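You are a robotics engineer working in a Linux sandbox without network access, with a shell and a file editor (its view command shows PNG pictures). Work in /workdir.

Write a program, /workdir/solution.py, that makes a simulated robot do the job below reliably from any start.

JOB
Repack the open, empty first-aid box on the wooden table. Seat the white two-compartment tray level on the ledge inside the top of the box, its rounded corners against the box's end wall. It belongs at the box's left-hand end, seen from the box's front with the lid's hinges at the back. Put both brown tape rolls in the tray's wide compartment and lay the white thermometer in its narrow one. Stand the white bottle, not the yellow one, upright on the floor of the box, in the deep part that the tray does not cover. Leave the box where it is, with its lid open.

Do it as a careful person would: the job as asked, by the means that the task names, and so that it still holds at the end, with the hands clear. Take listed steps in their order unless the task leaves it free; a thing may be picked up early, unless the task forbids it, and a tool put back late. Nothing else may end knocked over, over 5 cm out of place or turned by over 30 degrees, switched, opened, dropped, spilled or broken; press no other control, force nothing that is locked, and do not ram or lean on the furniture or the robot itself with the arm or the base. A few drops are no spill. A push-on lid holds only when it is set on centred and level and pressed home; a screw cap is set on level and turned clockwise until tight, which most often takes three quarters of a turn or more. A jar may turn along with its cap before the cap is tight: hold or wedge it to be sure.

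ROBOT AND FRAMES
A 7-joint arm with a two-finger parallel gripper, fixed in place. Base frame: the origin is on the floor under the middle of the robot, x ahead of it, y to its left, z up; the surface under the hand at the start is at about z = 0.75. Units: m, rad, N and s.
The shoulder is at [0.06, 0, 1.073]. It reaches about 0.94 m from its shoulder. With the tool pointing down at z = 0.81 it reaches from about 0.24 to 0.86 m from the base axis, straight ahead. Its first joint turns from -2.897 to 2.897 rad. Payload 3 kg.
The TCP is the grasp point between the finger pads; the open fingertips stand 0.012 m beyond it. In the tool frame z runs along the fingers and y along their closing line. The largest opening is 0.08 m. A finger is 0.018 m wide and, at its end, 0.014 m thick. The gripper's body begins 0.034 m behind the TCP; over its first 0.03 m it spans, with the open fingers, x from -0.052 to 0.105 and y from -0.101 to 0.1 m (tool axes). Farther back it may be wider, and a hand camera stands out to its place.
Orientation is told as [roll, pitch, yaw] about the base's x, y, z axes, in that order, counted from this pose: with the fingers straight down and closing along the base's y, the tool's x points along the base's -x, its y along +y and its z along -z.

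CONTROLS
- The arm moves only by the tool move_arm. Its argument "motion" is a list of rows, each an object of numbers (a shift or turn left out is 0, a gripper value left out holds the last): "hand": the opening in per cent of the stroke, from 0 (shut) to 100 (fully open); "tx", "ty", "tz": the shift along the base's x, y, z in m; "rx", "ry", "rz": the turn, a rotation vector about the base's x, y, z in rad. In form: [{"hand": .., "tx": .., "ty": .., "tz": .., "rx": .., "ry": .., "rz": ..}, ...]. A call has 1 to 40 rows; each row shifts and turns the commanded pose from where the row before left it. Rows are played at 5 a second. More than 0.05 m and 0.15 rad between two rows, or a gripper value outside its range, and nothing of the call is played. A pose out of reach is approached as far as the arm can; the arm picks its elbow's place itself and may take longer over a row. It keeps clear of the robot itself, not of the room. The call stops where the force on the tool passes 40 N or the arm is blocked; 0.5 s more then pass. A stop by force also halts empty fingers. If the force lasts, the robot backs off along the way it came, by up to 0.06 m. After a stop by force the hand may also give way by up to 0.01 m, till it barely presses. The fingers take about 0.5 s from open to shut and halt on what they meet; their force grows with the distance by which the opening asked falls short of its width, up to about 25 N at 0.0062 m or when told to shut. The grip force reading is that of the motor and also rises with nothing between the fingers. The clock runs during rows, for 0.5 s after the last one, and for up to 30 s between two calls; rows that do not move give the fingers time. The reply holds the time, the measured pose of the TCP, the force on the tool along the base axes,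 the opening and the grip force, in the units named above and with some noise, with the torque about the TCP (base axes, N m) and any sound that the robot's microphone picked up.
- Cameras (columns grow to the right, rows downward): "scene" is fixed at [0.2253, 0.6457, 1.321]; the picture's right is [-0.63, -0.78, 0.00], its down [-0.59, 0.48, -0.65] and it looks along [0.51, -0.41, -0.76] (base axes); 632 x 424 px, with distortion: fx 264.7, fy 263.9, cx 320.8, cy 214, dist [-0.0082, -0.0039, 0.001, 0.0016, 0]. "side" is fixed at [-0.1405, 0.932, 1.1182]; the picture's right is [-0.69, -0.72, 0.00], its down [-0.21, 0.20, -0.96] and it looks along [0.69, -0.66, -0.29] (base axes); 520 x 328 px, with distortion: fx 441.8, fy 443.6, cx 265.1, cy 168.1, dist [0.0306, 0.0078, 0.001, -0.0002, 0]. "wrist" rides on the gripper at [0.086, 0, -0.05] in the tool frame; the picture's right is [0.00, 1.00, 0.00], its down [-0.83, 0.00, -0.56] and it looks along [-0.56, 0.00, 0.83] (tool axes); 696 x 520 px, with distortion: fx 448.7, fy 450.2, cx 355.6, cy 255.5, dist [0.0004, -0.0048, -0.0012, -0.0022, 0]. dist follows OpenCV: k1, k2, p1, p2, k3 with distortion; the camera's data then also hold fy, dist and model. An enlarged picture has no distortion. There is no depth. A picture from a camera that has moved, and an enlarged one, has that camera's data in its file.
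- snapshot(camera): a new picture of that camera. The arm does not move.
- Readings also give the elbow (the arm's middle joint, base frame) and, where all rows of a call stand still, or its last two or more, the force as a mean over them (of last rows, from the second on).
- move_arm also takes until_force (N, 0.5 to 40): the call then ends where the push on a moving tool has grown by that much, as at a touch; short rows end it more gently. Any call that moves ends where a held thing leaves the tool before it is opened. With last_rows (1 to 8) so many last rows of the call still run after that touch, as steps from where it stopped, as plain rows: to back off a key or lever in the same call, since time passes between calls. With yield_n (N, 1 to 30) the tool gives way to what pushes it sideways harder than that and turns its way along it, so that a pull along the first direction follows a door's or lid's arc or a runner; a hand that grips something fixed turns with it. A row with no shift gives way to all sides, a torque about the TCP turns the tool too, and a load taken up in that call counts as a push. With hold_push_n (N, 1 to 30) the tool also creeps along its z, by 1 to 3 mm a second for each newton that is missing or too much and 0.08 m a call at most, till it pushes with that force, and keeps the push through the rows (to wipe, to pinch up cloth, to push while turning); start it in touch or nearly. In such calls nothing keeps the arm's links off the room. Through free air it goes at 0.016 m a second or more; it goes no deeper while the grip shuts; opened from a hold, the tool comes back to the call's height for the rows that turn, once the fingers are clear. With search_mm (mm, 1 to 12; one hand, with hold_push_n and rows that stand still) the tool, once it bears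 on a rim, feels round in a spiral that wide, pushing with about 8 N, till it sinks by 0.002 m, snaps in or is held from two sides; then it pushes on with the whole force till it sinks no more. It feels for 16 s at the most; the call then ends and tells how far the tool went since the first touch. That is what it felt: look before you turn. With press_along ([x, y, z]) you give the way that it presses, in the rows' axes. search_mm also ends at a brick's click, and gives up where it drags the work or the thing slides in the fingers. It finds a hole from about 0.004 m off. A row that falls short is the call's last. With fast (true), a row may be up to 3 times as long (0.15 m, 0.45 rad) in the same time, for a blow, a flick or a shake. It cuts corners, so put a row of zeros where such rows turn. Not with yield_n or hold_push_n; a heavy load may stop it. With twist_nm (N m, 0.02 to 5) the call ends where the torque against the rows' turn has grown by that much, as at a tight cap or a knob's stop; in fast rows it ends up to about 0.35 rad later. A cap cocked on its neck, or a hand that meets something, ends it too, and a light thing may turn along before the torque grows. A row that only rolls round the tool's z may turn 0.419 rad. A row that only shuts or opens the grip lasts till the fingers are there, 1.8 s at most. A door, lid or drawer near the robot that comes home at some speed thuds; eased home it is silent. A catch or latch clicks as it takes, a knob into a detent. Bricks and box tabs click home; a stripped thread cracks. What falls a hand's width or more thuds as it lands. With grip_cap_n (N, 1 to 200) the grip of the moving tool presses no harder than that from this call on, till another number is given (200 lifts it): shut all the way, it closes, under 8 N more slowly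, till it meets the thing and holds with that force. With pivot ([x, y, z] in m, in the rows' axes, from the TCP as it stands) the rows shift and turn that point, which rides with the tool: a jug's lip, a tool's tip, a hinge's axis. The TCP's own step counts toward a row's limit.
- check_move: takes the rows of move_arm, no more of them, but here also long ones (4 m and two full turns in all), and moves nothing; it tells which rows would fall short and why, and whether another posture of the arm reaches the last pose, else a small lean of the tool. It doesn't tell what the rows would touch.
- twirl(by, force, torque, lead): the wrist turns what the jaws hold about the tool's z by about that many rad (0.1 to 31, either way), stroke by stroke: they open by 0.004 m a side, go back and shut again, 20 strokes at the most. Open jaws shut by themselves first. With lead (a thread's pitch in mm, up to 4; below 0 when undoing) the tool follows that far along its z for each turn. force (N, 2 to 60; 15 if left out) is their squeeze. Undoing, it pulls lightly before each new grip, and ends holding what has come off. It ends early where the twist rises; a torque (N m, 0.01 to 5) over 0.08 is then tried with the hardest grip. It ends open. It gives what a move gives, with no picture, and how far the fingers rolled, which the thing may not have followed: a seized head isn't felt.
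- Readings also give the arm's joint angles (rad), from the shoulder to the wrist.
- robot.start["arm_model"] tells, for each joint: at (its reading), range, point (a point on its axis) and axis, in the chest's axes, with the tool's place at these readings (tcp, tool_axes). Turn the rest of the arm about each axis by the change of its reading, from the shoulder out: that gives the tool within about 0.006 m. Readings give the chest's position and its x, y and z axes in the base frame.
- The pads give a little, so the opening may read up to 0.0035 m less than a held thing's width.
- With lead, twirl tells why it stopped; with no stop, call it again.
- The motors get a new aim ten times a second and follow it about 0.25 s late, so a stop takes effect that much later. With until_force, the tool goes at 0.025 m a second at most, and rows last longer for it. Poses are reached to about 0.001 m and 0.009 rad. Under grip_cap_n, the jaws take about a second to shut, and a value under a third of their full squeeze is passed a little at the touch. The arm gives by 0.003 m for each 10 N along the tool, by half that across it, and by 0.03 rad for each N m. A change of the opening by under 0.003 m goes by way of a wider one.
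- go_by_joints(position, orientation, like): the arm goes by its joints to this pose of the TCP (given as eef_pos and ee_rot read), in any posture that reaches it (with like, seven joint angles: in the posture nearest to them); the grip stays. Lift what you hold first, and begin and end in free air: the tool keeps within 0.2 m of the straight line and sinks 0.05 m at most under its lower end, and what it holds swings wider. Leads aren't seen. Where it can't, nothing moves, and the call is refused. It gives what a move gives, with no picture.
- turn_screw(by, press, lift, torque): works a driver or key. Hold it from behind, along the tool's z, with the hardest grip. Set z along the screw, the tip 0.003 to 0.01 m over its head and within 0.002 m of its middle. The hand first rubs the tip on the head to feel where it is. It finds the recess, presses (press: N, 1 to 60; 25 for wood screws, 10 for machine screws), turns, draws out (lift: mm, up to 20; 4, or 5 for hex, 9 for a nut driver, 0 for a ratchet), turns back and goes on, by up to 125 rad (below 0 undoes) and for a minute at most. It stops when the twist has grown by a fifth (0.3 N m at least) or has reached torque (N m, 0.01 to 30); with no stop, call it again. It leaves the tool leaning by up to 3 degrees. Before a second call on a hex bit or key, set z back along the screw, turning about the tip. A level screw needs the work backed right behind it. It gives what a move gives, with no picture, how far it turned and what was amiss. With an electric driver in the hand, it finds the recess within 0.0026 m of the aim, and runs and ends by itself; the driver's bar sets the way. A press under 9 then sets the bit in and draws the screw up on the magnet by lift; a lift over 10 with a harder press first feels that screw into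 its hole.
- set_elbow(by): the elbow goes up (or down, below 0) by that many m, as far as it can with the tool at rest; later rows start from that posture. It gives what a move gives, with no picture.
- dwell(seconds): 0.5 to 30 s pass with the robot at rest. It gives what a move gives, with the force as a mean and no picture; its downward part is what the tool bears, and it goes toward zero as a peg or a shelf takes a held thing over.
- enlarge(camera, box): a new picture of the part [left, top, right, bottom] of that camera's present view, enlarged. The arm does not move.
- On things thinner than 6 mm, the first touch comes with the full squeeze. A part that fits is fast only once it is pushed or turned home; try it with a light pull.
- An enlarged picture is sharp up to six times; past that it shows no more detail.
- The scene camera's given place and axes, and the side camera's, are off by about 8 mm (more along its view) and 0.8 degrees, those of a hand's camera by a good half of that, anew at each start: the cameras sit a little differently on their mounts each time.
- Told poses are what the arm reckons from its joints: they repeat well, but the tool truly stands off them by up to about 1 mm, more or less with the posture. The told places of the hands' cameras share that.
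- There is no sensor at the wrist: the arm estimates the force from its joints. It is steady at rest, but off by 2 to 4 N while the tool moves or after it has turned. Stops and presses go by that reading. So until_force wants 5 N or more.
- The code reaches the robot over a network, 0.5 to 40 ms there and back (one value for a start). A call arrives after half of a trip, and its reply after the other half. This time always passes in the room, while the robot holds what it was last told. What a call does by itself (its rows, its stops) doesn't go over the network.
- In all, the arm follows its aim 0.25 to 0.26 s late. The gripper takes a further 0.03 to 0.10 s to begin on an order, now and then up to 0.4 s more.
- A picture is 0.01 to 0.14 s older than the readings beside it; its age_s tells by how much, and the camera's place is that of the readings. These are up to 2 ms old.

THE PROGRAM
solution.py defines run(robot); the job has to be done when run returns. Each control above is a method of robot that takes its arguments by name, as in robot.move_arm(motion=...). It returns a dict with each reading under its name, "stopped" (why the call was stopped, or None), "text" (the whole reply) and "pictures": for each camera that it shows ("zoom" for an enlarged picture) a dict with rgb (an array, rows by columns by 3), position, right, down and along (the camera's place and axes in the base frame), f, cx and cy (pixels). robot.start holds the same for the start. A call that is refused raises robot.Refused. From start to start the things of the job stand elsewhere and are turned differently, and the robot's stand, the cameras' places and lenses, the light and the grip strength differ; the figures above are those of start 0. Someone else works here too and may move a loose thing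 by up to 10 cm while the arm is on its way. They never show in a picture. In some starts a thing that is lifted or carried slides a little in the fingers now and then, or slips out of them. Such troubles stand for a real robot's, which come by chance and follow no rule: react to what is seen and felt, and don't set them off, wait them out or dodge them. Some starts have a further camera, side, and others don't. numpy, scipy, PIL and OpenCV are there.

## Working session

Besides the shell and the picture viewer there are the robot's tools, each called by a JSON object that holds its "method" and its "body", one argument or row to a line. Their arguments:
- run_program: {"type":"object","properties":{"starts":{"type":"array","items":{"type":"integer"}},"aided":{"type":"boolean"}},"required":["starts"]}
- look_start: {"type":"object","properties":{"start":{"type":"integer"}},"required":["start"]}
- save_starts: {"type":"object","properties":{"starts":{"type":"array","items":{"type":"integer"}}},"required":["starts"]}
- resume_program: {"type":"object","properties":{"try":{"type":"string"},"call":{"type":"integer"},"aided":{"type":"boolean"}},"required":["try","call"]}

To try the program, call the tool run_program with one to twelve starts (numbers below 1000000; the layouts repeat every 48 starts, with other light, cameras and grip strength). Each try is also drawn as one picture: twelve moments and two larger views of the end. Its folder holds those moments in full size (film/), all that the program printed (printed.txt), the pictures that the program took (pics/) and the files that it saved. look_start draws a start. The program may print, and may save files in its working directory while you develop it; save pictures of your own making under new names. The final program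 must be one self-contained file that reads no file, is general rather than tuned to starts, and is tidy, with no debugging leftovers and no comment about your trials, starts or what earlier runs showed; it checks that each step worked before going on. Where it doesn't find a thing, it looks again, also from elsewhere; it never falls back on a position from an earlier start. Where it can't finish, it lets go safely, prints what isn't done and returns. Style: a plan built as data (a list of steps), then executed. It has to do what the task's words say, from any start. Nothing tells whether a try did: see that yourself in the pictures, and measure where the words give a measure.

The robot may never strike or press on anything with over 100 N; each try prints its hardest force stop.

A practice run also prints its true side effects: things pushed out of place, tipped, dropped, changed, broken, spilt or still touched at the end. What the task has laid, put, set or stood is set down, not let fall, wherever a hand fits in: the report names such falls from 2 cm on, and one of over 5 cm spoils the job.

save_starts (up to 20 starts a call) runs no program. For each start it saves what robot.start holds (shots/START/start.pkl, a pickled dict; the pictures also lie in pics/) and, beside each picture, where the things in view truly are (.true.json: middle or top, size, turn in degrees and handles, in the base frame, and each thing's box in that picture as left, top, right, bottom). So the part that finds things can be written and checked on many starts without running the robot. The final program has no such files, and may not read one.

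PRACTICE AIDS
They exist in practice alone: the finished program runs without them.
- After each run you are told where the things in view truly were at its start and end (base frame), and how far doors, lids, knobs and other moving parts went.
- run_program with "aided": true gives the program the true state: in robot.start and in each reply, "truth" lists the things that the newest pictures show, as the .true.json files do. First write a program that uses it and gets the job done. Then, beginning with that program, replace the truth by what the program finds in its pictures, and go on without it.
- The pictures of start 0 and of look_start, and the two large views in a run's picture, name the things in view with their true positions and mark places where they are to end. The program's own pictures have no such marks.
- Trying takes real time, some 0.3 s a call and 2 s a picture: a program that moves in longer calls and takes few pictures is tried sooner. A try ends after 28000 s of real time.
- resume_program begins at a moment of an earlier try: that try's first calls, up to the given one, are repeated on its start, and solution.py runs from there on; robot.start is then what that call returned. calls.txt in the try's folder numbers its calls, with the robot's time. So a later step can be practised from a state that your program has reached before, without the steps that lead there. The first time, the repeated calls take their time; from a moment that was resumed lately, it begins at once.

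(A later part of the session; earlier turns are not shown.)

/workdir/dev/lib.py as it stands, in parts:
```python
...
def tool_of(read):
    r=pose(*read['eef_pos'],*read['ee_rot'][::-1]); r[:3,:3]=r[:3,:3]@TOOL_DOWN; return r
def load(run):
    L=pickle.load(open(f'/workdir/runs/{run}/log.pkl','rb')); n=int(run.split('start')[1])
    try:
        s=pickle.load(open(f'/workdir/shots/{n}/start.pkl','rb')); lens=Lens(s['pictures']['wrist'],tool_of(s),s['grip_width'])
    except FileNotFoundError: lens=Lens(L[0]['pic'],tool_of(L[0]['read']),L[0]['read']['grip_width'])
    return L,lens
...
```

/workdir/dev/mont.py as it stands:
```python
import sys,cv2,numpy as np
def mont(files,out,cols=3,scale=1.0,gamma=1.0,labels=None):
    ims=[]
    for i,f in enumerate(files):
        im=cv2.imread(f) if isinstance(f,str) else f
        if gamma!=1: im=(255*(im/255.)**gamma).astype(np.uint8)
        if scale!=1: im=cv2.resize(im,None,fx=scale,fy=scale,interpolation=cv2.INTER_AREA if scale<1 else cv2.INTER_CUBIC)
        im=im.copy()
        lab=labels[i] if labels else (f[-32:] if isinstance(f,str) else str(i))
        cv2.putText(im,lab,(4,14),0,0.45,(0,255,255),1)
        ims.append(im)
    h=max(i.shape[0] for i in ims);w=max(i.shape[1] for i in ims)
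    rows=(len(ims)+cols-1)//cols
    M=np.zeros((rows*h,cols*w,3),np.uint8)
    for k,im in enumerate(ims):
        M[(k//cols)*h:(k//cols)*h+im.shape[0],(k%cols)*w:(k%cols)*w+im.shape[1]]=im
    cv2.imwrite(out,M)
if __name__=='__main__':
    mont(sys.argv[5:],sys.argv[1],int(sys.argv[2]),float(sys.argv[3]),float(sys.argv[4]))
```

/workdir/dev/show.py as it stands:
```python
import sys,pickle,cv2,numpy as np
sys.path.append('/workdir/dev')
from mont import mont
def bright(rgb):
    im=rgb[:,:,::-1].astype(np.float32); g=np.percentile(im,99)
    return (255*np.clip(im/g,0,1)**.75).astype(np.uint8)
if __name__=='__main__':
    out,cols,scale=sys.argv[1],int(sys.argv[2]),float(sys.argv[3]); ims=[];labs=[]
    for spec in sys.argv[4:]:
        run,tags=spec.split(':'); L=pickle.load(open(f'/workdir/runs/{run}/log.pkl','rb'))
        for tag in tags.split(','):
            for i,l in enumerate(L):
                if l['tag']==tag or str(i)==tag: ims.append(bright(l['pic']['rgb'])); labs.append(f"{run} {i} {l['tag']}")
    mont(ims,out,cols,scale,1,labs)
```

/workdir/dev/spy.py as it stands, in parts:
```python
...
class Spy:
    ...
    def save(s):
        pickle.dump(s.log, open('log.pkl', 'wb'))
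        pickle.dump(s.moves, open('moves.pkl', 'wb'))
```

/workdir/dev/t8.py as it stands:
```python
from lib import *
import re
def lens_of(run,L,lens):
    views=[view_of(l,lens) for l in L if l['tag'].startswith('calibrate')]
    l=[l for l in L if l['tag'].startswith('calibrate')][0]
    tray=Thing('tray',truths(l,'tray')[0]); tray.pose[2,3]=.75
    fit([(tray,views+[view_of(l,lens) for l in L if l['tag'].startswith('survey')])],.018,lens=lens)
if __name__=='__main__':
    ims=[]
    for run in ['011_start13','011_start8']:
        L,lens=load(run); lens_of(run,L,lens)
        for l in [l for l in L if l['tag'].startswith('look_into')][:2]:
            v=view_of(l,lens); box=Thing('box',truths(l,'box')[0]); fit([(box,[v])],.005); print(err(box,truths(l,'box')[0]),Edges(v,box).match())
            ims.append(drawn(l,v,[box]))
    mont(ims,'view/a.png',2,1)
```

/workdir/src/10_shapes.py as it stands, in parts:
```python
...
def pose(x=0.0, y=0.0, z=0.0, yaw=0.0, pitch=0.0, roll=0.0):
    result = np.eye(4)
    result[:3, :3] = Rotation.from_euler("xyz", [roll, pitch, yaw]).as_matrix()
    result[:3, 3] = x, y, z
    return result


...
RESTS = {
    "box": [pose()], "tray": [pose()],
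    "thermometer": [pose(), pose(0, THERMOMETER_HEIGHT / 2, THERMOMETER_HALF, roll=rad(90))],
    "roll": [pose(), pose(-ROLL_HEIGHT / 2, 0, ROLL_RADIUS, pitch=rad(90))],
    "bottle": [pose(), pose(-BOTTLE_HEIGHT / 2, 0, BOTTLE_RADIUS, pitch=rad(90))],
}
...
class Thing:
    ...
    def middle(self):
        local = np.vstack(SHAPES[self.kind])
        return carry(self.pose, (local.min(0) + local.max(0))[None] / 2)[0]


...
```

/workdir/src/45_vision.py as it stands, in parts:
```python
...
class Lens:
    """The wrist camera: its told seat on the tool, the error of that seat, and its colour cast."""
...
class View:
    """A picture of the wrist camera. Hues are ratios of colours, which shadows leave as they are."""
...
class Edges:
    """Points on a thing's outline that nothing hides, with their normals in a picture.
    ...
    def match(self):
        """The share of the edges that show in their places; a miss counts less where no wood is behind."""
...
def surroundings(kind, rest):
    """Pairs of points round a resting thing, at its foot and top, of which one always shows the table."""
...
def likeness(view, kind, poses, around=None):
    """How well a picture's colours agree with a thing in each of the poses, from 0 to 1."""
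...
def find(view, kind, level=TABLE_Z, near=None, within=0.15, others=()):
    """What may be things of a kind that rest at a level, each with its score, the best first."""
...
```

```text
truly, at the end (base frame, m): lift-out tray middle [0.292, -0.779, 0.831], turned -179.0 degrees; first-aid box ledge top [0.295, -0.778, 0.814], turned -180.0 degrees; plaster tape roll middle [0.312, -0.743, 0.83], turned 39.0 degrees; wide tray well top [0.312, -0.778, 0.817], turned -179.0 degrees; plaster tape roll middle [0.313, -0.79, 0.83], turned 2.0 degrees; digital thermometer middle [0.251, -0.771, 0.824], turned 89.0 degrees; narrow tray well top [0.252, -0.779, 0.817], turned -179.0 degrees; alcohol bottle middle [0.182, -0.777, 0.809], turned -58.0 degrees; long wrapped bandage middle [0.084, -0.516, 0.762]; torn foil wrapper middle [0.031, -0.612, 0.753], its own corners [[0.102, -0.592, 0.75], [0.041, -0.531, 0.762], [-0.049, -0.636, 0.77], [0.022, -0.684, 0.759]], 100% lying open; torn paper sleeve middle [0.064, -0.641, 0.754], its own corners [[0.088, -0.612, 0.754], [0.032, -0.63, 0.759], [0.042, -0.674, 0.765], [0.098, -0.654, 0.76]], 100% lying open; paper scrap middle [-0.033, -0.578, 0.754], its own corners [[-0.039, -0.557, 0.75], [-0.052, -0.589, 0.75], [-0.03, -0.593, 0.755], [-0.014, -0.568, 0.75]], 100% lying open; bottle cap middle [0.182, -0.777, 0.86], turned -58.0 degrees
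truly, parts that move: clear case lid turns from 0 (shut) to 95 (open) degrees: -0 at the start, -0 to -0 on the way, -0 at the end; red latch turns from 0 (shut) to 70 (open) degrees: 70.7 at the start, 70.7 to 70.7 on the way, 70.7 at the end; first-aid box lid turns from 0 (shut) to 90 (open) degrees: 107.7 at the start, 107.7 to 107.9 on the way, 107.9 at the end; red carry handle turns from 0 (shut) to 90 (open) degrees: 0.3 at the start, 0.3 to 0.4 on the way, 0.4 at the end; thermometer button slides from 0 (shut) to 1 (open) mm: -0 at the start, -0 to -0 on the way, -0 at the end
Setback: the tray has moved.
Setback: the arm was held up (stopped in row 12: the held thing left the tool; the commanded pose is now the measured one).
Setback: the arm was held up (stopped in row 10: the held thing left the tool; the commanded pose is now the measured one).
Setback: the arm was held up (stopped in row 1: the held thing left the tool; the commanded pose is now the measured one).
The box is packed.

start 43: the program ran to its end; ended at 337 s after 201 calls; force stops 0; side effects: none; picture: runs/031_start43/film.png
truly, at the start (base frame, m): lift-out tray middle [0.484, 0.226, 0.766], turned 85.0 degrees; first-aid box ledge top [0.777, 0.294, 0.814], turned -89.0 degrees; plaster tape roll middle [0.586, 0.592, 0.762], turned -25.0 degrees; wide tray well top [0.482, 0.206, 0.753], turned 85.0 degrees; plaster tape roll middle [0.276, 0.519, 0.762], turned -122.0 degrees; digital thermometer middle [0.34, 0.391, 0.755], turned 5.0 degrees; narrow tray well top [0.487, 0.266, 0.753], turned 85.0 degrees; alcohol bottle middle [0.324, 0.324, 0.806], turned 121.0 degrees; bottle cap middle [0.324, 0.324, 0.857], turned 121.0 degrees; long wrapped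 bandage middle [0.517, 0.084, 0.762]; torn foil wrapper middle [0.612, 0.031, 0.753], its own corners [[0.592, 0.101, 0.75], [0.531, 0.041, 0.762], [0.636, -0.049, 0.77], [0.684, 0.022, 0.759]], 100% lying open; paper scrap middle [0.578, -0.033, 0.754], its own corners [[0.557, -0.039, 0.75], [0.589, -0.052, 0.75], [0.593, -0.03, 0.755], [0.568, -0.014, 0.75]], 100% lying open; torn paper sleeve middle [0.641, 0.064, 0.754], its own corners [[0.612, 0.088, 0.754], [0.63, 0.032, 0.759], [0.674, 0.042, 0.765], [0.654, 0.098, 0.76]], 100% lying open; clear case lid middle [0.559, -0.148, 0.778], turned to -0.0 degrees (shut 0.0, open 95.0)
truly, at the end (base frame, m): lift-out tray middle [0.779, 0.294, 0.831], turned -89.0 degrees; first-aid box ledge top [0.779, 0.296, 0.814], turned -90.0 degrees; plaster tape roll middle [0.743, 0.315, 0.83], turned -84.0 degrees; wide tray well top [0.779, 0.314, 0.817], turned -89.0 degrees; plaster tape roll middle [0.792, 0.316, 0.83], turned 0.0 degrees; digital thermometer middle [0.774, 0.254, 0.823], turned -179.0 degrees; narrow tray well top [0.78, 0.254, 0.817], turned -89.0 degrees; alcohol bottle middle [0.779, 0.183, 0.809], turned -88.0 degrees; long wrapped bandage middle [0.517, 0.084, 0.762]; torn foil wrapper middle [0.612, 0.031, 0.753], its own corners [[0.592, 0.101, 0.75], [0.531, 0.041, 0.762], [0.636, -0.049, 0.77], [0.684, 0.022, 0.759]], 100% lying open; torn paper sleeve middle [0.641, 0.064, 0.754], its own corners [[0.612, 0.088, 0.754], [0.63, 0.032, 0.759], [0.674, 0.042, 0.765], [0.654, 0.098, 0.76]], 100% lying open; paper scrap middle [0.578, -0.033, 0.754], its own corners [[0.557, -0.039, 0.75], [0.589, -0.052, 0.75], [0.593, -0.03, 0.755], [0.568, -0.014, 0.75]], 100% lying open; bottle cap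 middle [0.779, 0.183, 0.86], turned -88.0 degrees; bottle cap middle [0.76, -0.043, 0.839], turned -58.0 degrees; clear case lid middle [0.559, -0.148, 0.778], turned to -0.0 degrees (shut 0.0, open 95.0); short wrapped bandage middle [0.671, -0.055, 0.763]
truly, parts that move: clear case lid turns from 0 (shut) to 95 (open) degrees: -0 at the start, -0 to -0 on the way, -0 at the end; thermometer button slides from 0 (shut) to 1 (open) mm: -0 at the start, -0 to -0 on the way, -0 at the end; red latch turns from 0 (shut) to 70 (open) degrees: 70.7 at the start, 70.7 to 70.7 on the way, 70.7 at the end; first-aid box lid turns from 0 (shut) to 90 (open) degrees: 107.7 at the start, 107.6 to 107.9 on the way, 107.9 at the end; red carry handle turns from 0 (shut) to 90 (open) degrees: 0.3 at the start, 0.3 to 0.3 on the way, 0.3 at the end
The box is packed.

start 44: the program ran to its end; ended at 300 s after 171 calls; force stops 0; side effects: none; picture: runs/031_start44/film.png
truly, at the start (base frame, m): lift-out tray middle [0.561, 0.252, 0.766], turned 144.0 degrees; first-aid box ledge top [0.777, 0.294, 0.814], turned -89.0 degrees; plaster tape roll middle [0.545, 0.596, 0.762], turned -169.0 degrees; wide tray well top [0.577, 0.24, 0.753], turned 144.0 degrees; plaster tape roll middle [0.25, 0.307, 0.762], turned 116.0 degrees; digital thermometer middle [0.244, 0.511, 0.755], turned -28.0 degrees; narrow tray well top [0.528, 0.275, 0.753], turned 144.0 degrees; alcohol bottle middle [0.449, 0.508, 0.806], turned -13.0 degrees; clear case lid middle [0.56, -0.148, 0.778], turned to -0.0 degrees (shut 0.0, open 95.0); paper scrap middle [0.578, -0.033, 0.754], its own corners [[0.557, -0.039, 0.75], [0.589, -0.052, 0.75], [0.593, -0.03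, 0.755], [0.568, -0.014, 0.75]], 100% lying open; bottle cap middle [0.76, -0.043, 0.839], turned -58.0 degrees; long wrapped bandage middle [0.516, 0.084, 0.762]; iodine swab sachet middle [0.57, -0.131, 0.758]; torn foil wrapper middle [0.612, 0.031, 0.753], its own corners [[0.592, 0.102, 0.75], [0.531, 0.041, 0.762], [0.636, -0.049, 0.77], [0.684, 0.022, 0.759]], 100% lying open; alcohol swab sachet middle [0.575, -0.125, 0.756]; carton flap middle [0.649, -0.12, 0.771], turned to -0.0 degrees (shut 0.0, open 88.0)
truly, at the end (base frame, m): lift-out tray middle [0.778, 0.295, 0.831], turned -89.0 degrees; first-aid box ledge top [0.777, 0.296, 0.814], turned -90.0 degrees; plaster tape roll middle [0.742, 0.316, 0.83], turned 148.0 degrees; wide tray well top [0.777, 0.315, 0.817], turned -89.0 degrees; plaster tape roll middle [0.795, 0.316, 0.83], turned -142.0 degrees; digital thermometer middle [0.772, 0.255, 0.823], turned -180.0 degrees; narrow tray well top [0.778, 0.255, 0.817], turned -89.0 degrees; alcohol bottle middle [0.778, 0.183, 0.809], turned -64.0 degrees; long wrapped bandage middle [0.516, 0.084, 0.762]; torn foil wrapper middle [0.612, 0.031, 0.753], its own corners [[0.592, 0.102, 0.75], [0.531, 0.041, 0.762], [0.636, -0.049, 0.77], [0.684, 0.022, 0.759]], 100% lying open; torn paper sleeve middle [0.641, 0.064, 0.754], its own corners [[0.612, 0.088, 0.754], [0.63, 0.032, 0.759], [0.674, 0.042, 0.765], [0.654, 0.098, 0.76]], 100% lying open; paper scrap middle [0.578, -0.033, 0.754], its own corners [[0.557, -0.039, 0.75], [0.589, -0.052, 0.75], [0.593, -0.03, 0.755], [0.568, -0.014, 0.75]], 100% lying open; bottle cap middle [0.778, 0.183, 0.86], turned -64.0 degrees; bottle cap middle [0.76, -0.043, 0.839], turned -58.0 degrees; clear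 case lid middle [0.56, -0.148, 0.778], turned to -0.0 degrees (shut 0.0, open 95.0); short wrapped bandage middle [0.671, -0.055, 0.763]
truly, parts that move: clear case lid turns from 0 (shut) to 95 (open) degrees: -0 at the start, -0 to -0 on the way, -0 at the end; carton flap turns from 0 (shut) to 88 (open) degrees: -0 at the start, -0 to -0 on the way, -0 at the end; thermometer button slides from 0 (shut) to 1 (open) mm: -0 at the start, -0 to -0 on the way, -0 at the end; red latch turns from 0 (shut) to 70 (open) degrees: 70.7 at the start, 70.7 to 70.7 on the way, 70.7 at the end; first-aid box lid turns from 0 (shut) to 90 (open) degrees: 107.7 at the start, 107.7 to 108.2 on the way, 108.2 at the end; red carry handle turns from 0 (shut) to 90 (open) degrees: 0.3 at the start, 0.3 to 0.4 on the way, 0.4 at the end
The box is packed.

start 45: the program ran to its end; ended at 339 s after 202 calls; force stops 0; side effects: none; picture: runs/031_start45/film.png
truly, at the start (base frame, m): lift-out tray middle [0.579, 0.31, 0.766], turned 6.0 degrees; first-aid box ledge top [0.777, 0.344, 0.814], turned -89.0 degrees; plaster tape roll middle [0.53, 0.619, 0.762], turned 26.0 degrees; wide tray well top [0.559, 0.308, 0.753], turned 6.0 degrees; plaster tape roll middle [0.24, 0.594, 0.762], turned 37.0 degrees; digital thermometer middle [0.388, 0.576, 0.755], turned 172.0 degrees; narrow tray well top [0.619, 0.314, 0.753], turned 6.0 degrees; alcohol bottle middle [0.354, 0.151, 0.806], turned 131.0 degrees; first-aid box well top [0.779, 0.233, 0.753], turned -89.0 degrees
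truly, at the end (base frame, m): lift-out tray middle [0.777, 0.344, 0.831], turned -89.0 degrees; first-aid box ledge top [0.777, 0.346, 0.814], turned -90.0 degrees; plaster tape roll middle [0.796, 0.366, 0.83], turned 55.0 degrees; wide tray well top [0.777, 0.364, 0.817], turned -89.0 degrees; plaster tape roll middle [0.742, 0.367, 0.83], turned -11.0 degrees; digital thermometer middle [0.773, 0.304, 0.823], turned -179.0 degrees; narrow tray well top [0.778, 0.304, 0.817], turned -89.0 degrees; alcohol bottle middle [0.778, 0.234, 0.809], turned -112.0 degrees; first-aid box well top [0.777, 0.234, 0.753], turned -90.0 degrees; long wrapped bandage middle [0.516, 0.134, 0.762]; torn foil wrapper middle [0.612, 0.081, 0.753], its own corners [[0.592, 0.152, 0.75], [0.531, 0.091, 0.762], [0.636, 0.001, 0.77], [0.684, 0.072, 0.759]], 100% lying open; paper scrap middle [0.578, 0.017, 0.754], its own corners [[0.557, 0.011, 0.75], [0.589, -0.002, 0.75], [0.593, 0.02, 0.755], [0.568, 0.036, 0.75]], 100% lying open; torn paper sleeve middle [0.641, 0.114, 0.754], its own corners [[0.612, 0.138, 0.754], [0.63, 0.082, 0.759], [0.674, 0.092, 0.765], [0.654, 0.148, 0.76]], 100% lying open; bottle cap middle [0.778, 0.234, 0.86], turned -112.0 degrees; clear case lid middle [0.56, -0.098, 0.778], turned to -0.0 degrees (shut 0.0, open 95.0); bottle cap middle [0.76, 0.007, 0.839], turned -58.0 degrees
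truly, parts that move: clear case lid turns from 0 (shut) to 95 (open) degrees: -0 at the start, -0 to -0 on the way, -0 at the end; red latch turns from 0 (shut) to 70 (open) degrees: 70.7 at the start, 70.7 to 70.7 on the way, 70.7 at the end; first-aid box lid turns from 0 (shut) to 90 (open) degrees: 107.7 at the start, 107.7 to 108.3 on the way, 108.3 at the end; red carry handle turns from 0 (shut) to 90 (open) degrees: 0.3 at the start, 0.3 to 0.3 on the way, 0.3 at the end; thermometer button slides from 0 (shut) to 1 (open) mm: -0 at the start, -0 to -0 on the way, -0 at the end
The box is packed.

start 46: the program ran to its end; ended at 295 s after 171 calls; force stops 0; side effects: none; picture: runs/031_start46/film.png
truly, at the start (base frame, m): lift-out tray middle [0.57, 0.25, 0.766], turned 55.0 degrees; first-aid box ledge top [0.827, 0.294, 0.814], turned -89.0 degrees; plaster tape roll middle [0.542, 0.417, 0.762], turned 153.0 degrees; wide tray well top [0.558, 0.234, 0.753], turned 55.0 degrees; plaster tape roll middle [0.315, 0.592, 0.762], turned 170.0 degrees; digital thermometer middle [0.47, 0.636, 0.755], turned -157.0 degrees; narrow tray well top [0.593, 0.283, 0.753], turned 55.0 degrees; alcohol bottle middle [0.34, 0.484, 0.806], turned 138.0 degrees; first-aid box well top [0.829, 0.183, 0.753], turned -89.0 degrees; long wrapped bandage middle [0.566, 0.084, 0.762]; paper scrap middle [0.628, -0.033, 0.754], its own corners [[0.607, -0.039, 0.75], [0.639, -0.052, 0.75], [0.643, -0.03, 0.755], [0.618, -0.014, 0.75]], 100% lying open; clear case lid middle [0.61, -0.148, 0.778], turned to -0.0 degrees (shut 0.0, open 95.0); iodine swab sachet middle [0.62, -0.131, 0.758]; clear plastic case middle [0.609, -0.148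, 0.761], turned -118.0 degrees; alcohol swab sachet middle [0.625, -0.125, 0.756]; torn foil wrapper middle [0.662, 0.031, 0.753], its own corners [[0.642, 0.102, 0.75], [0.581, 0.041, 0.762], [0.686, -0.049, 0.77], [0.734, 0.022, 0.759]], 100% lying open
truly, at the end (base frame, m): lift-out tray middle [0.828, 0.294, 0.831], turned -89.0 degrees; first-aid box ledge top [0.827, 0.295, 0.814], turned -90.0 degrees; plaster tape roll middle [0.786, 0.316, 0.83], turned 141.0 degrees; wide tray well top [0.827, 0.314, 0.817], turned -89.0 degrees; plaster tape roll middle [0.841, 0.317, 0.83], turned 0.0 degrees; digital thermometer middle [0.823, 0.253, 0.823], turned -179.0 degrees; narrow tray well top [0.828, 0.254, 0.817], turned -89.0 degrees; alcohol bottle middle [0.829, 0.183, 0.809], turned -39.0 degrees; long wrapped bandage middle [0.566, 0.084, 0.762]; torn foil wrapper middle [0.662, 0.031, 0.753], its own corners [[0.642, 0.102, 0.75], [0.581, 0.041, 0.762], [0.686, -0.049, 0.77], [0.734, 0.022, 0.759]], 100% lying open; paper scrap middle [0.628, -0.033, 0.754], its own corners [[0.607, -0.039, 0.75], [0.639, -0.052, 0.75], [0.643, -0.03, 0.755], [0.618, -0.014, 0.75]], 100% lying open; torn paper sleeve middle [0.691, 0.064, 0.754], its own corners [[0.662, 0.088, 0.754], [0.68, 0.032, 0.759], [0.724, 0.042, 0.765], [0.704, 0.098, 0.76]], 100% lying open; bottle cap middle [0.829, 0.183, 0.86], turned -39.0 degrees; clear case lid middle [0.61, -0.148, 0.778], turned to -0.0 degrees (shut 0.0, open 95.0)
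truly, parts that move: clear case lid turns from 0 (shut) to 95 (open) degrees: -0 at the start, -0 to -0 on the way, -0 at the end; red latch turns from 0 (shut) to 70 (open) degrees: 70.7 at the start, 70.7 to 70.7 on the way, 70.7 at the end; first-aid box lid turns from 0 (shut) to 90 (open) degrees: 107.7 at the start, 107.7 to 107.9 on the way, 107.9 at the end; red carry handle turns from 0 (shut) to 90 (open) degrees: 0.3 at the start, 0.3 to 0.3 on the way, 0.3 at the end; thermometer button slides from 0 (shut) to 1 (open) mm: -0 at the start, -0 to -0 on the way, -0 at the end
The box is packed.

start 47: the program ran to its end; ended at 328 s after 202 calls; force stops 0; side effects: none; picture: runs/031_start47/film.png
truly, at the start (base frame, m): lift-out tray middle [0.539, 0.273, 0.766], turned -89.0 degrees; first-aid box ledge top [0.777, 0.344, 0.814], turned -89.0 degrees; plaster tape roll middle [0.521, 0.678, 0.762], turned 42.0 degrees; wide tray well top [0.539, 0.293, 0.753], turned -89.0 degrees; plaster tape roll middle [0.409, 0.487, 0.762], turned 152.0 degrees; digital thermometer middle [0.292, 0.472, 0.755], turned -57.0 degrees; narrow tray well top [0.54, 0.233, 0.753], turned -89.0 degrees; alcohol bottle middle [0.262, 0.302, 0.806], turned 140.0 degrees; bottle cap middle [0.262, 0.302, 0.857], turned 140.0 degrees; long gauze roll middle [0.669, 0.49, 0.763]; long wrapped bandage middle [0.517, 0.134, 0.762]; short gauze roll middle [0.702, 0.442, 0.764]
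truly, at the end (base frame, m): lift-out tray middle [0.777, 0.344, 0.831], turned -89.0 degrees; first-aid box ledge top [0.777, 0.345, 0.814], turned -90.0 degrees; plaster tape roll middle [0.79, 0.365, 0.83], turned 22.0 degrees; wide tray well top [0.777, 0.364, 0.817], turned -89.0 degrees; plaster tape roll middle [0.741, 0.365, 0.83], turned 115.0 degrees; digital thermometer middle [0.775, 0.303, 0.823], turned -179.0 degrees; narrow tray well top [0.778, 0.304, 0.817], turned -89.0 degrees; alcohol bottle middle [0.778, 0.231, 0.809], turned -87.0 degrees; long wrapped bandage middle [0.517, 0.134, 0.762]; torn foil wrapper middle [0.612, 0.081, 0.753], its own corners [[0.592, 0.151, 0.75], [0.531, 0.091, 0.762], [0.636, 0.001, 0.77], [0.684, 0.072, 0.759]], 100% lying open; paper scrap middle [0.578, 0.017, 0.754], its own corners [[0.557, 0.011, 0.75], [0.589, -0.002, 0.75], [0.593, 0.02, 0.755], [0.568, 0.036, 0.75]], 100% lying open; torn paper sleeve middle [0.641, 0.114, 0.754], its own corners [[0.612, 0.138, 0.754], [0.63, 0.082, 0.759], [0.674, 0.092, 0.765], [0.654, 0.148, 0.76]], 100% lying open; bottle cap middle [0.778, 0.231, 0.86], turned -87.0 degrees; clear case lid middle [0.559, -0.098, 0.778], turned to -0.0 degrees (shut 0.0, open 95.0); bottle cap middle [0.76, 0.007, 0.839], turned -58.0 degrees; alcohol swab sachet middle [0.575, -0.075, 0.756]
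truly, parts that move: clear case lid turns from 0 (shut) to 95 (open) degrees: -0 at the start, -0 to -0 on the way, -0 at the end; red latch turns from 0 (shut) to 70 (open) degrees: 70.7 at the start, 70.7 to 70.7 on the way, 70.7 at the end; first-aid box lid turns from 0 (shut) to 90 (open) degrees: 107.7 at the start, 107.7 to 108.2 on the way, 108.2 at the end; red carry handle turns from 0 (shut) to 90 (open) degrees: 0.3 at the start, 0.3 to 0.4 on the way, 0.4 at the end; thermometer button slides from 0 (shut) to 1 (open) mm: -0 at the start, -0 to -0 on the way, -0 at the end
Setback: the thermometer has shifted in the fingers.
The box is packed.
```

View /workdir/runs/031_start38/film.png

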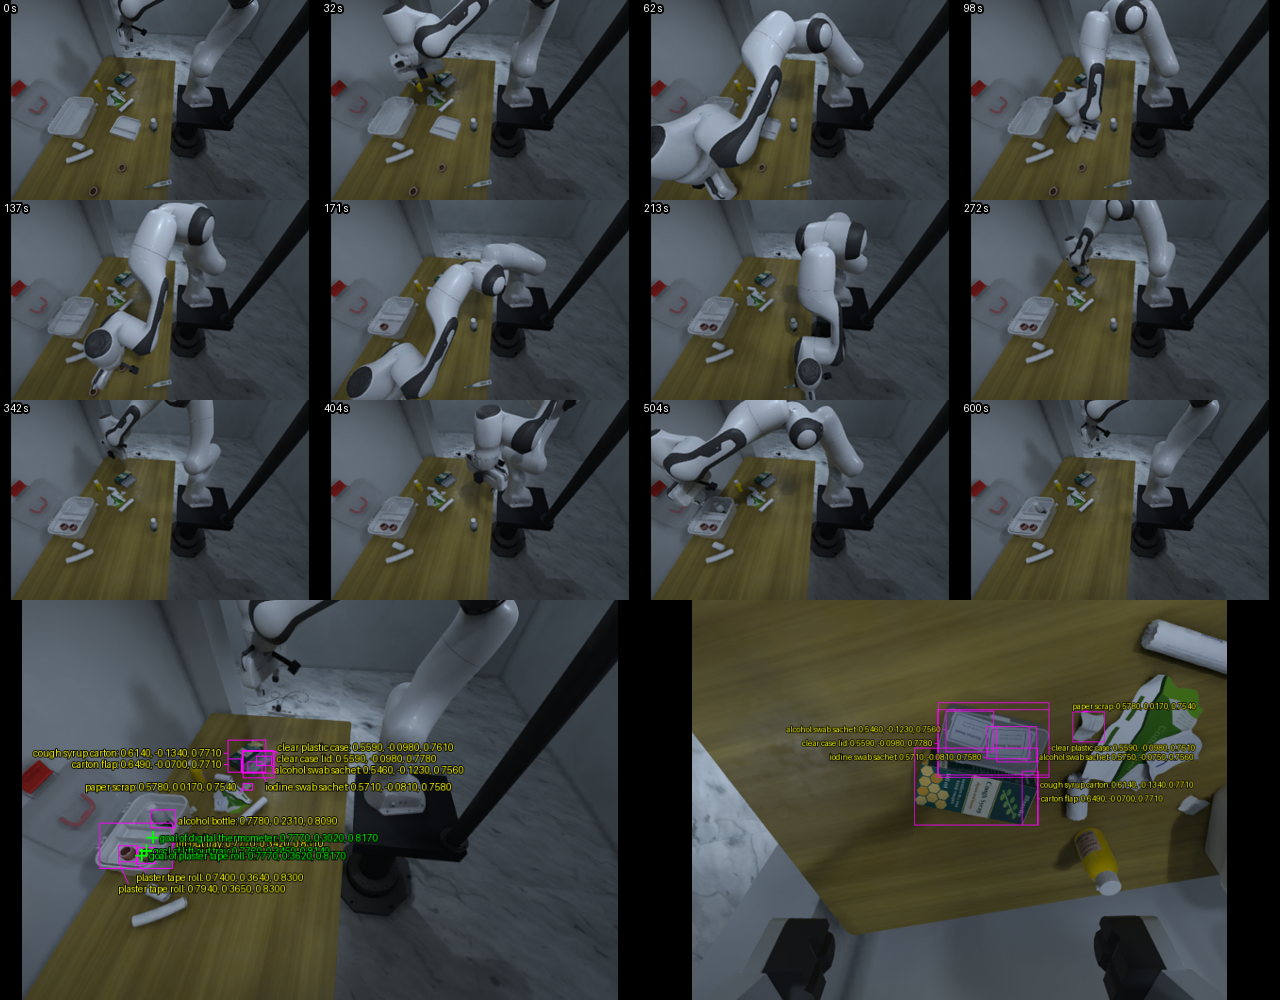

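```bash
cd /workdir; ls runs/031_start38/pics | grep png | tr '\n' ' '; grep -n snapshot runs/031_start38/calls.txt | tr '\n' ';' | sed 's/ s snapshot//g'; cat runs/031_start38/pics/000_wrist.json | head -c 600
```

```text
000_scene.png 000_side.png 000_wrist.png 003_wrist.png 007_wrist.png 011_wrist.png 016_wrist.png 020_wrist.png 024_wrist.png 028_wrist.png 032_wrist.png 036_wrist.png 039_wrist.png 043_wrist.png 047_wrist.png 050_wrist.png 057_wrist.png 062_wrist.png 081_wrist.png 085_wrist.png 089_wrist.png 094_wrist.png 109_wrist.png 112_wrist.png 119_wrist.png 123_wrist.png 135_wrist.png 139_wrist.png 145_wrist.png 150_wrist.png 158_wrist.png 162_wrist.png 165_wrist.png 169_wrist.png 173_wrist.png 176_wrist.png 179_wrist.png 183_wrist.png 186_wrist.png 189_wrist.png 196_wrist.png 205_wrist.png 209_wrist.png 212_wrist.png 215_wrist.png 219_wrist.png 225_wrist.png 228_wrist.png 231_wrist.png 235_wrist.png 238_wrist.png 241_wrist.png 246_wrist.png 252_wrist.png 255_wrist.png 259_wrist.png 263_wrist.png 266_wrist.png 269_wrist.png 272_wrist.png 277_wrist.png 282_wrist.png 286_wrist.png 295_wrist.png 298_wrist.png 301_wrist.png 305_wrist.png 309_wrist.png 320_wrist.png 324_wrist.png 327_wrist.png 333_wrist.png 342_wrist.png 346_wrist.png 349_wrist.png 352_wrist.png 358_wrist.png 363_wrist.png 367_wrist.png 370_wrist.png 373_wrist.png 376_wrist.png 379_wrist.png 383_wrist.png 386_wrist.png 389_wrist.png 392_wrist.png 395_wrist.png 398_wrist.png 402_wrist.png 405_wrist.png 411_wrist.png 420_wrist.png 423_wrist.png 427_wrist.png 430_wrist.png 3:3 2.5;6:6 5.3;10:10 9.2;14:14 15.4;17:17 25.5;20:20 32.5;23:23 40.4;26:26 48.3;29:29 52.7;32:32 57.0;35:35 63.2;38:38 85.5;41:41 89.2;47:47 94.4;51:51 98.9;67:67 130.9;70:70 136.7;74:74 140.0;78:78 144.5;91:91 163.2;94:94 169.7;100:100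 174.3;104:104 178.8;114:114 197.3;117:117 203.7;123:123 208.4;127:127 213.4;135:135 223.4;138:138 228.4;141:141 234.7;145:145 238.7;148:148 243.3;151:151 246.4;154:154 252.5;157:157 258.5;160:160 263.9;163:163 267.3;169:169 273.4;178:178 284.2;181:181 289.8;184:184 295.2;187:187 298.3;191:191 302.4;196:196 309.3;199:199 314.9;202:202 320.7;205:205 325.8;208:208 331.3;211:211 334.4;216:216 339.4;221:221 346.1;224:224 351.8;228:228 358.8;231:231 363.7;234:234 369.1;237:237 372.3;240:240 377.4;244:244 386.2;249:249 390.3;253:253 394.9;261:261 405.0;264:264 410.5;267:267 416.7;271:271 420.1;275:275 424.6;285:285 446.9;288:288 452.7;291:291 455.8;297:297 461.7;306:306 472.4;309:309 478.2;312:312 483.7;315:315 486.8;321:321 492.5;326:326 499.3;329:329 504.9;332:332 510.8;335:335 516.0;338:338 521.5;341:341 526.8;344:344 532.6;347:347 535.9;350:350 540.9;353:353 546.4;356:356 549.8;359:359 554.8;362:362 560.4;365:365 563.6;371:371 569.8;380:380 580.6;383:383 586.4;386:386 592.3;389:389 595.7;{"position": [0.3941, -0.0621, 1.1568], "right": [0.0012, 1.0, -0.0013], "down": [0.8273, -0.0002, 0.5618], "along": [0.5618, -0.0018, -0.8273], "f": 448.7, "cx": 355.6, "cy": 255.5, "fy": 450.2, "dist": [0.0004, -0.0048, -0.0012, -0.0022, 0], "model": "radial", "age_s": 0.086}
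```

```bash
cd /workdir; python3 - <<'PYEOF'
from PIL import Image, ImageDraw
import json
ids=['139','145','150','158','162','183','186','189','196','219','225','246']
W,H=348,260
im=Image.new('RGB',(W*4,H*3))
for k,i in enumerate(ids):
    p=Image.open(f'runs/031_start38/pics/{i}_wrist.png').convert('RGB').resize((W,H)).point(lambda v:min(255,int(v*1.6)))
    j=json.load(open(f'runs/031_start38/pics/{i}_wrist.json'))
    ImageDraw.Draw(p).text((3,3),f"{i} {[round(x,2) for x in j['position']]}",fill=(255,255,0))
    im.paste(p,(k%4*W,k//4*H))
im.save('view/a.png')
PYEOF
sed -n 124,140p runs/031_start38/calls.txt | tr '\n' ';'
```

```text
124 209.8 s move_arm;125 212.4 s move_arm;126 213.4 s dwell;127 213.4 s snapshot;128 214.6 s move_arm;129 216.1 s move_arm;130 216.9 s move_arm;131 218.3 s move_arm;132 220.0 s move_arm;133 222.4 s move_arm;134 223.4 s dwell;135 223.4 s snapshot;136 227.4 s move_arm;137 228.4 s dwell;138 228.4 s snapshot;139 233.7 s move_arm;140 234.7 s dwell;
```

View /workdir/view/a.png

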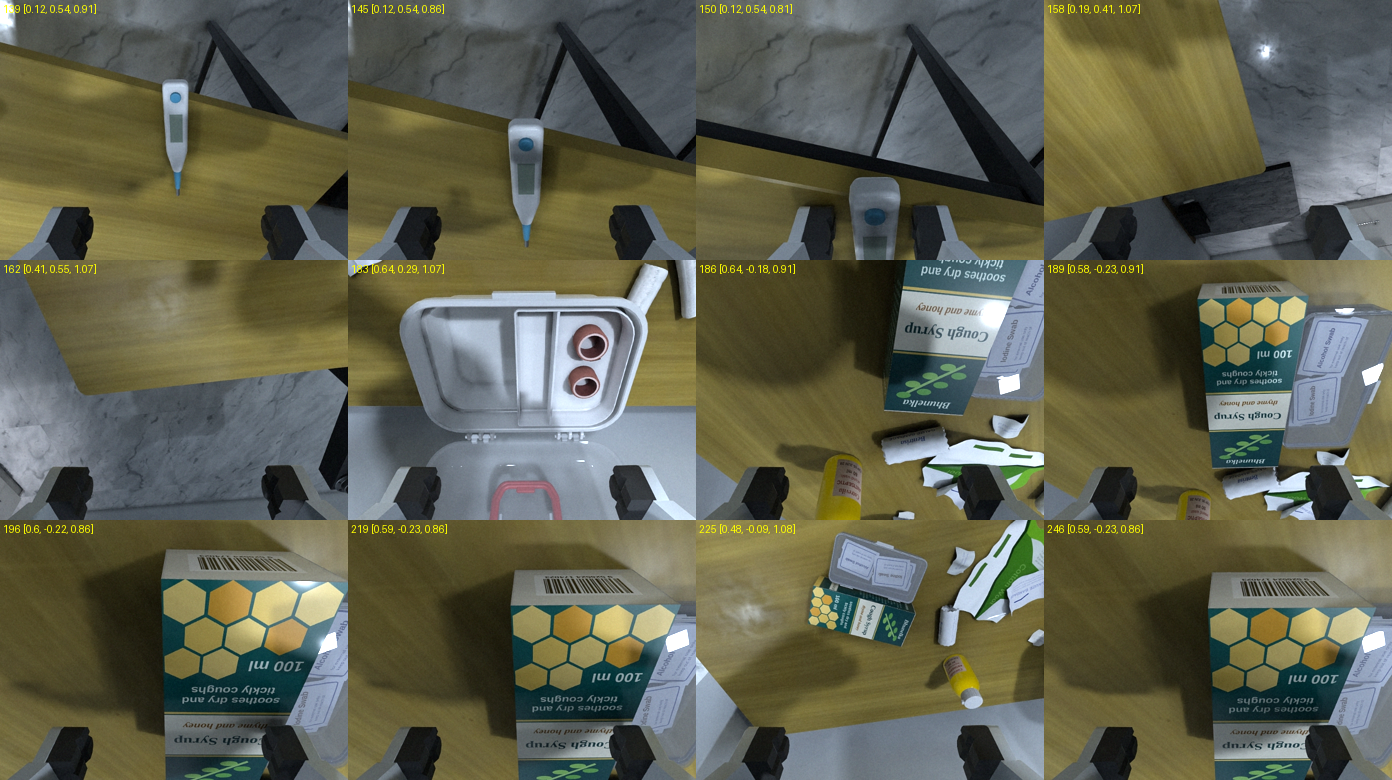

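```bash
cd /workdir; cat dev/lib.py; cat dev/t14.py; cat dev/t12.py | head -50; cat dev/chaos.py
```

```text
import glob,sys,pickle,time
sys.path.append('/workdir/dev')
exec(''.join(open(f).read() for f in sorted(glob.glob('/workdir/src/[0-9]*.py'))))
from spy import true_poses
from mont import mont
from show import bright
np.set_printoptions(suppress=True,precision=1,linewidth=200)
def tool_of(read):
    r=pose(*read['eef_pos'],*read['ee_rot'][::-1]); r[:3,:3]=r[:3,:3]@TOOL_DOWN; return r
def load(run):
    L=pickle.load(open(f'/workdir/runs/{run}/log.pkl','rb')); n=int(run.split('start')[1])
    try:
        s=pickle.load(open(f'/workdir/shots/{n}/start.pkl','rb')); lens=Lens(s['pictures']['wrist'],tool_of(s),s['grip_width'])
    except FileNotFoundError: lens=Lens(L[0]['pic'],tool_of(L[0]['read']),L[0]['read']['grip_width'])
    return L,lens
def view_of(l,lens): return View(l['pic'],lens,l['read']['grip_width'])
def truths(l,kind): return [T for k,T,r in true_poses(l['truth']) if k==kind]
def drawn(l,v,things,others=(),scale=1,plain=False):
    im=np.ascontiguousarray(bright(l['pic']['rgb']))
    im[~v.free]=im[~v.free]//2+np.array([60,0,0],np.uint8)
    if scale!=1: im=cv2.resize(im,None,fx=scale,fy=scale,interpolation=cv2.INTER_CUBIC)
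    for t in things:
        e=Edges(v,t,others,plain); o,f=e.offsets(3); f=f>.008; u=(v.project(e.points)+.5)*scale-.5
        for a,good in zip(u,f&(abs(o)<1.5)): cv2.circle(im,(int(a[0]*16),int(a[1]*16)),16,(0,255,0) if good else (0,0,255),-1,cv2.LINE_AA,4)
    return im
def err(t,T):
    d=inverse(T)@t.pose; return np.r_[d[:3,3]*1000, np.degrees(heading(d))]
from lib import *
from t8 import lens_of
import os
def lens_for(run,L,lens):
    f=f'/workdir/runs/{run}/lens.npy'
    if os.path.exists(f): lens.error=np.load(f)
    else: lens_of(run,L,lens); np.save(f,lens.error)
if __name__=='__main__':
  kind=sys.argv[1]; rows=[]
  for f in sorted(sum((glob.glob(f'/workdir/runs/{a}*/log.pkl') for a in sys.argv[2:]),[])):
    run=f.split('/')[-2]; L,lens=load(run); lens_for(run,L,lens)
    for i,l in enumerate(L):
        if l['tag'].startswith(('held','take')): continue
        v=view_of(l,lens); tr=[(T,r) for k,T,r in true_poses(l['truth']) if k==kind and r['tilt']<5 and T[2,3]<.7515]
        if not tr and i%4: continue
        found=find(v,kind); good=0; bad=max([s for s,t in found if not any(np.linalg.norm(t.middle-r['centre'])<.03 for k,T,r in true_poses(l['truth']) if k==kind)],default=0)
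        if bad>.4: print('false',run,i,round(bad,2))
        for T,r in tr:
            t=Thing(kind,T); t.pose[2,3]=.75
            if v.at(v.free,v.project(t.points)).mean()<.98: continue
            good=max([s for s,x in found if apart(x.pose,T)<.012],default=0); fit([(t,[v])],.004)
            steep=np.degrees(np.arccos(unit(v.camera[:3,3]-t.middle)[2]))
            rows.append((run,i,round(steep),round(float(good),2),round(float(likeness(v,kind,t.pose[None])[0]),2),round(float(likeness(v,kind,t.pose[None],surroundings(kind,np.eye(4)))[0]),2),round(float(Edges(v,t).match()),2),round(float(Edges(v,t,plain=True).match()),2)))
  print(len(rows),np.percentile([r[3] for r in rows],[5,10,25,50,75])*100)
  for r in sorted(rows,key=lambda r:r[3])[:14]: print(*r)
from lib import *
import json
class R: pass
def world(n):
    r=R(); r.start=pickle.load(open(f'/workdir/shots/{n}/start.pkl','rb')); arm=Arm(r); things={}
    seen=[]
    for f in glob.glob(f'/workdir/shots/{n}/pics/*.true.json'):
        for k,T,_ in true_poses(json.load(open(f))):
            if not any(k==a and apart(T,B)<.005 for a,B in seen): seen.append((k,T))
    for k,T in seen:
        T[2,3]=.75
        things[k if k!='roll' else 'second roll' if 'first roll' in things else 'first roll']=Thing(k,T,[1])
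    return arm,things
def packed(things):
    things['tray'].pose=things['box'].pose@pose(SEAT_X,0,BOX_LEDGE)
    for k,y in (('first roll',.018),('second roll',-.036)): things[k]=Thing('roll',things['tray'].pose@pose(WIDE_X,y,TRAY_FLOOR),[1])
if __name__=='__main__':
  for n in (3,19):
    arm,things=world(n); packed(things); th=things['thermometer']; room=Room([t for t in things.values() if t is not th],Table())
    G=thermometer_grips(); goals=thermometer_goals(things,th)
    _,c1=best_ends(arm,room,Choices(th.pose[None],np.zeros(1)),G.poses,G.opening,.1)
    e,c2=best_ends(arm,room,goals,G.poses,G.release,.07)
    print(n,th.middle,np.degrees(heading(th.pose)))
    for g,a,b,E in zip(G.poses[:28],c1,c2,e): print('  ',g[0,3],g[0,0].round(),np.degrees(np.arcsin(g[0,2])).round(),a.round(1),b.round(1),E[2,3].round(3),np.degrees([heading(E),tilt(E)]).round(),arm.slack((th.pose@g)[None]))


# dev only: lets a held thing go, or loosens the grip, somewhere on its way
CHAOS = eval(open('/workdir/dev/chaos.txt').read())
PACKING[:] = [PACKING[k] for k in CHAOS['steps']]
_rng = np.random.default_rng(int(time.time() * 1000) % 100000 + __import__('os').getpid())
_left = dict(CHAOS['events']); _armed = {}
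_take, _play = take, Arm.play


def take(scene, thing, move, match):
    _armed.clear()
    if thing.kind in _left and _left[thing.kind][0] == 'swing':
        angle = rad(_rng.uniform(*_left.pop(thing.kind)[1:])); _say(f'CHAOS swing {np.degrees(angle):.0f}')
        view = scene.snap; planned = move.start @ move.grip; x = move.grip[0, 3]
        _take(scene, thing, move, match); arm = scene.arm
        pinch = pose(*carry(move.start, np.array([[x, 0, 0.006]]))[0], heading(move.start))
        leaned = pinch @ pose(pitch=-angle) @ inverse(pinch) @ planned
        arm.go(shifted(planned, z=.001), row_shift=.02); arm.grip(.03, 3); arm.go(shifted(leaned, z=.003)); arm.grip(0, 3); arm.go(shifted(leaned, z=.12))
        return
    if thing.kind in _left and _left[thing.kind][0] == 'topple':
        way = rad(_rng.uniform(*_left.pop(thing.kind)[1:])); _say(f'CHAOS topple {np.degrees(way):.0f}')
        _take(scene, thing, move, match); arm = scene.arm; grip = move.start @ move.grip
        foot = pose(*move.start[:3, 3], way); leaned = shifted(foot @ pose(pitch=rad(28)) @ inverse(foot) @ grip, -.05 * np.cos(way), -.05 * np.sin(way), .012)
        arm.follow([shifted(leaned, z=.05), leaned], row_shift=.02); arm.grip(.06, 3); arm.follow([shifted(arm.aim, z=.08)]); arm.grip(0, 2)
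        raise Setback('chaos')
    if thing.kind in _left:
        mode, low, high = _left.pop(thing.kind)
        _armed.update(mode=mode, start=(move.start @ move.grip)[:3, 3], goal=(move.goal @ move.grip)[:3, 3], share=_rng.uniform(low, high))
    _take(scene, thing, move, match)


def _chaos_play(arm, rows, **options):
    if _armed and arm.opening == 0:
        places = np.array(arm.reading['eef_pos']) + np.cumsum([[r.get(k, 0) for k in ('tx', 'ty', 'tz')] for r in rows], 0)
        whole = np.linalg.norm((_armed['goal'] - _armed['start'])[:2])
        due = (places[:, 2] > _armed['start'][2] + 0.06) & (np.linalg.norm((places - _armed['goal'])[:, :2], axis=1) <= whole * (1 - _armed['share']) + 0.006)
        if due.any():
            k, mode = int(due.argmax()) + 1, _armed['mode']; _armed.clear()
            _say(f'CHAOS {mode} at {places[k - 1] * 100}')
            if mode == 'drop':
                tail = [dict(r) for r in rows[k:k + 2]] or [{}]
                tail[0]['hand'] = (arm.width + 0.004) / STROKE * 100
                _play(arm, (rows[:k] + tail)[-40:] if k < 38 else tail); _play(arm, [{'hand': 0}] * 2); arm.aim = arm.pose
                arm.reading['stopped'] = 'the held thing left the tool'
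                return False
            if not _play(arm, rows[:k]): return False
            _play(arm, [{'hand': 0}] * 3, grip_cap_n=CHAOS.get('cap', 1)); _play(arm, [{'hand': 0}] * 2, grip_cap_n=200)
            return _play(arm, rows[k:], **options) if rows[k:] else True
    return _play(arm, rows, **options)


Arm.play = _chaos_play
```

{"method": "save_starts", "body": {
  "starts": [38]
}}

```text
shots/38: start.pkl, pics/000_scene.true.json, pics/000_wrist.true.json, pics/000_side.true.json
```

```bash
cd /workdir/dev; cat > t34.py <<'PYEOF'
from lib import *
import json
from PIL import Image
def pics(run,n,first=0):
    s=pickle.load(open(f'/workdir/shots/{n}/start.pkl','rb')); lens=Lens(s['pictures']['wrist'],tool_of(s),s['grip_width'])
    for f in sorted(glob.glob(f'/workdir/runs/{run}/pics/*_wrist.png')):
        i=int(f.split('/')[-1][:3])
        if i<first: continue
        p=json.load(open(f[:-3]+'json')); p['rgb']=np.array(Image.open(f).convert('RGB'))
        yield i,p,View(p,lens,.08)
if __name__=='__main__':
  for i,p,v in pics('031_start38',38,139):
    if i>260: break
    out=[]
    for s,t in find(v,'thermometer')[:2]:
        if s>.15: out.append(f"{s:.2f} m{Edges(v,t).match():.2f} l{likeness(v,'thermometer',t.pose[None])[0]:.2f} la{likeness(v,'thermometer',t.pose[None],surroundings('thermometer',RESTS['thermometer'][not t.upright]))[0]:.2f} up{int(t.upright)} {(t.middle[:2]*100).round()}")
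    print(i,round(p['position'][2],2),' | '.join(out))
PYEOF
python3 t34.py
```

```text
139 0.91 0.76 m0.91 l0.89 la0.84 up1 [25. 57.] | 0.29 m0.51 l0.76 la0.68 up0 [24. 57.]
145 0.86 0.77 m0.92 l0.89 la0.84 up1 [25. 57.] | 0.36 m0.67 l0.63 la0.63 up0 [24. 57.]
150 0.81 
158 1.07 
162 1.07 
165 1.15 0.25 m0.53 l0.64 la0.46 up1 [62. -7.] | 0.23 m0.58 l0.40 la0.39 up1 [ 68. -10.]
169 1.16 
173 1.15 0.31 m0.67 l0.49 la0.46 up1 [ 67. -14.] | 0.29 m0.63 l0.52 la0.46 up1 [ 66. -15.]
176 1.15 0.22 m0.43 l0.61 la0.51 up1 [ 57. -15.] | 0.17 m0.40 l0.59 la0.43 up1 [ 55. -15.]
179 1.02 0.23 m0.62 l0.38 la0.37 up1 [ 66. -14.] | 0.23 m0.58 l0.50 la0.47 up0 [ 66. -14.]
183 1.07 
186 0.91 0.33 m0.74 l0.71 la0.44 up1 [ 64. -13.] | 0.23 m0.42 l0.75 la0.54 up1 [64. -4.]
189 0.91 0.23 m0.53 l0.54 la0.51 up0 [ 66. -11.] | 0.20 m0.49 l0.48 la0.41 up1 [ 66. -11.]
196 0.86 0.30 m0.46 l0.92 la0.65 up1 [67. -9.] | 0.27 m0.56 l0.63 la0.56 up0 [ 66. -11.]
205 1.07 0.31 m0.68 l0.51 la0.46 up1 [ 66. -14.] | 0.28 m0.62 l0.49 la0.45 up1 [ 66. -15.]
209 1.07 
212 0.92 0.35 m0.77 l0.75 la0.46 up1 [ 64. -13.] | 0.25 m0.66 l0.63 la0.45 up0 [ 64. -13.]
215 0.92 0.21 m0.48 l0.52 la0.43 up1 [ 66. -11.] | 0.20 m0.55 l0.45 la0.43 up0 [ 66. -11.]
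219 0.86 0.30 m0.70 l0.59 la0.51 up0 [67. -8.] | 0.27 m0.44 l0.79 la0.60 up1 [67. -8.]
225 1.08 0.30 m0.64 l0.54 la0.47 up1 [ 66. -14.] | 0.25 m0.51 l0.61 la0.48 up1 [ 57. -16.]
228 1.07 
231 0.91 0.22 m0.66 l0.37 la0.33 up1 [ 65. -11.] | 0.19 m0.66 l0.36 la0.34 up0 [ 65. -11.]
235 1.07 0.31 m0.63 l0.57 la0.49 up1 [ 66. -14.] | 0.27 m0.60 l0.71 la0.46 up1 [ 56. -16.]
238 0.92 0.28 m0.66 l0.73 la0.50 up0 [ 65. -12.] | 0.24 m0.70 l0.37 la0.34 up1 [ 65. -11.]
241 0.92 0.21 m0.55 l0.45 la0.45 up0 [ 66. -11.] | 0.21 m0.45 l0.56 la0.47 up1 [ 66. -10.]
246 0.86 0.24 m0.69 l0.44 la0.41 up0 [67. -8.] | 0.24 m0.41 l0.66 la0.58 up1 [67. -9.]
252 1.08 0.29 m0.61 l0.54 la0.47 up1 [ 66. -14.] | 0.28 m0.62 l0.50 la0.45 up1 [ 66. -14.]
255 1.07 
259 0.92 0.23 m0.54 l0.57 la0.50 up0 [ 66. -11.] | 0.23 m0.48 l0.59 la0.47 up1 [ 66. -11.]
```

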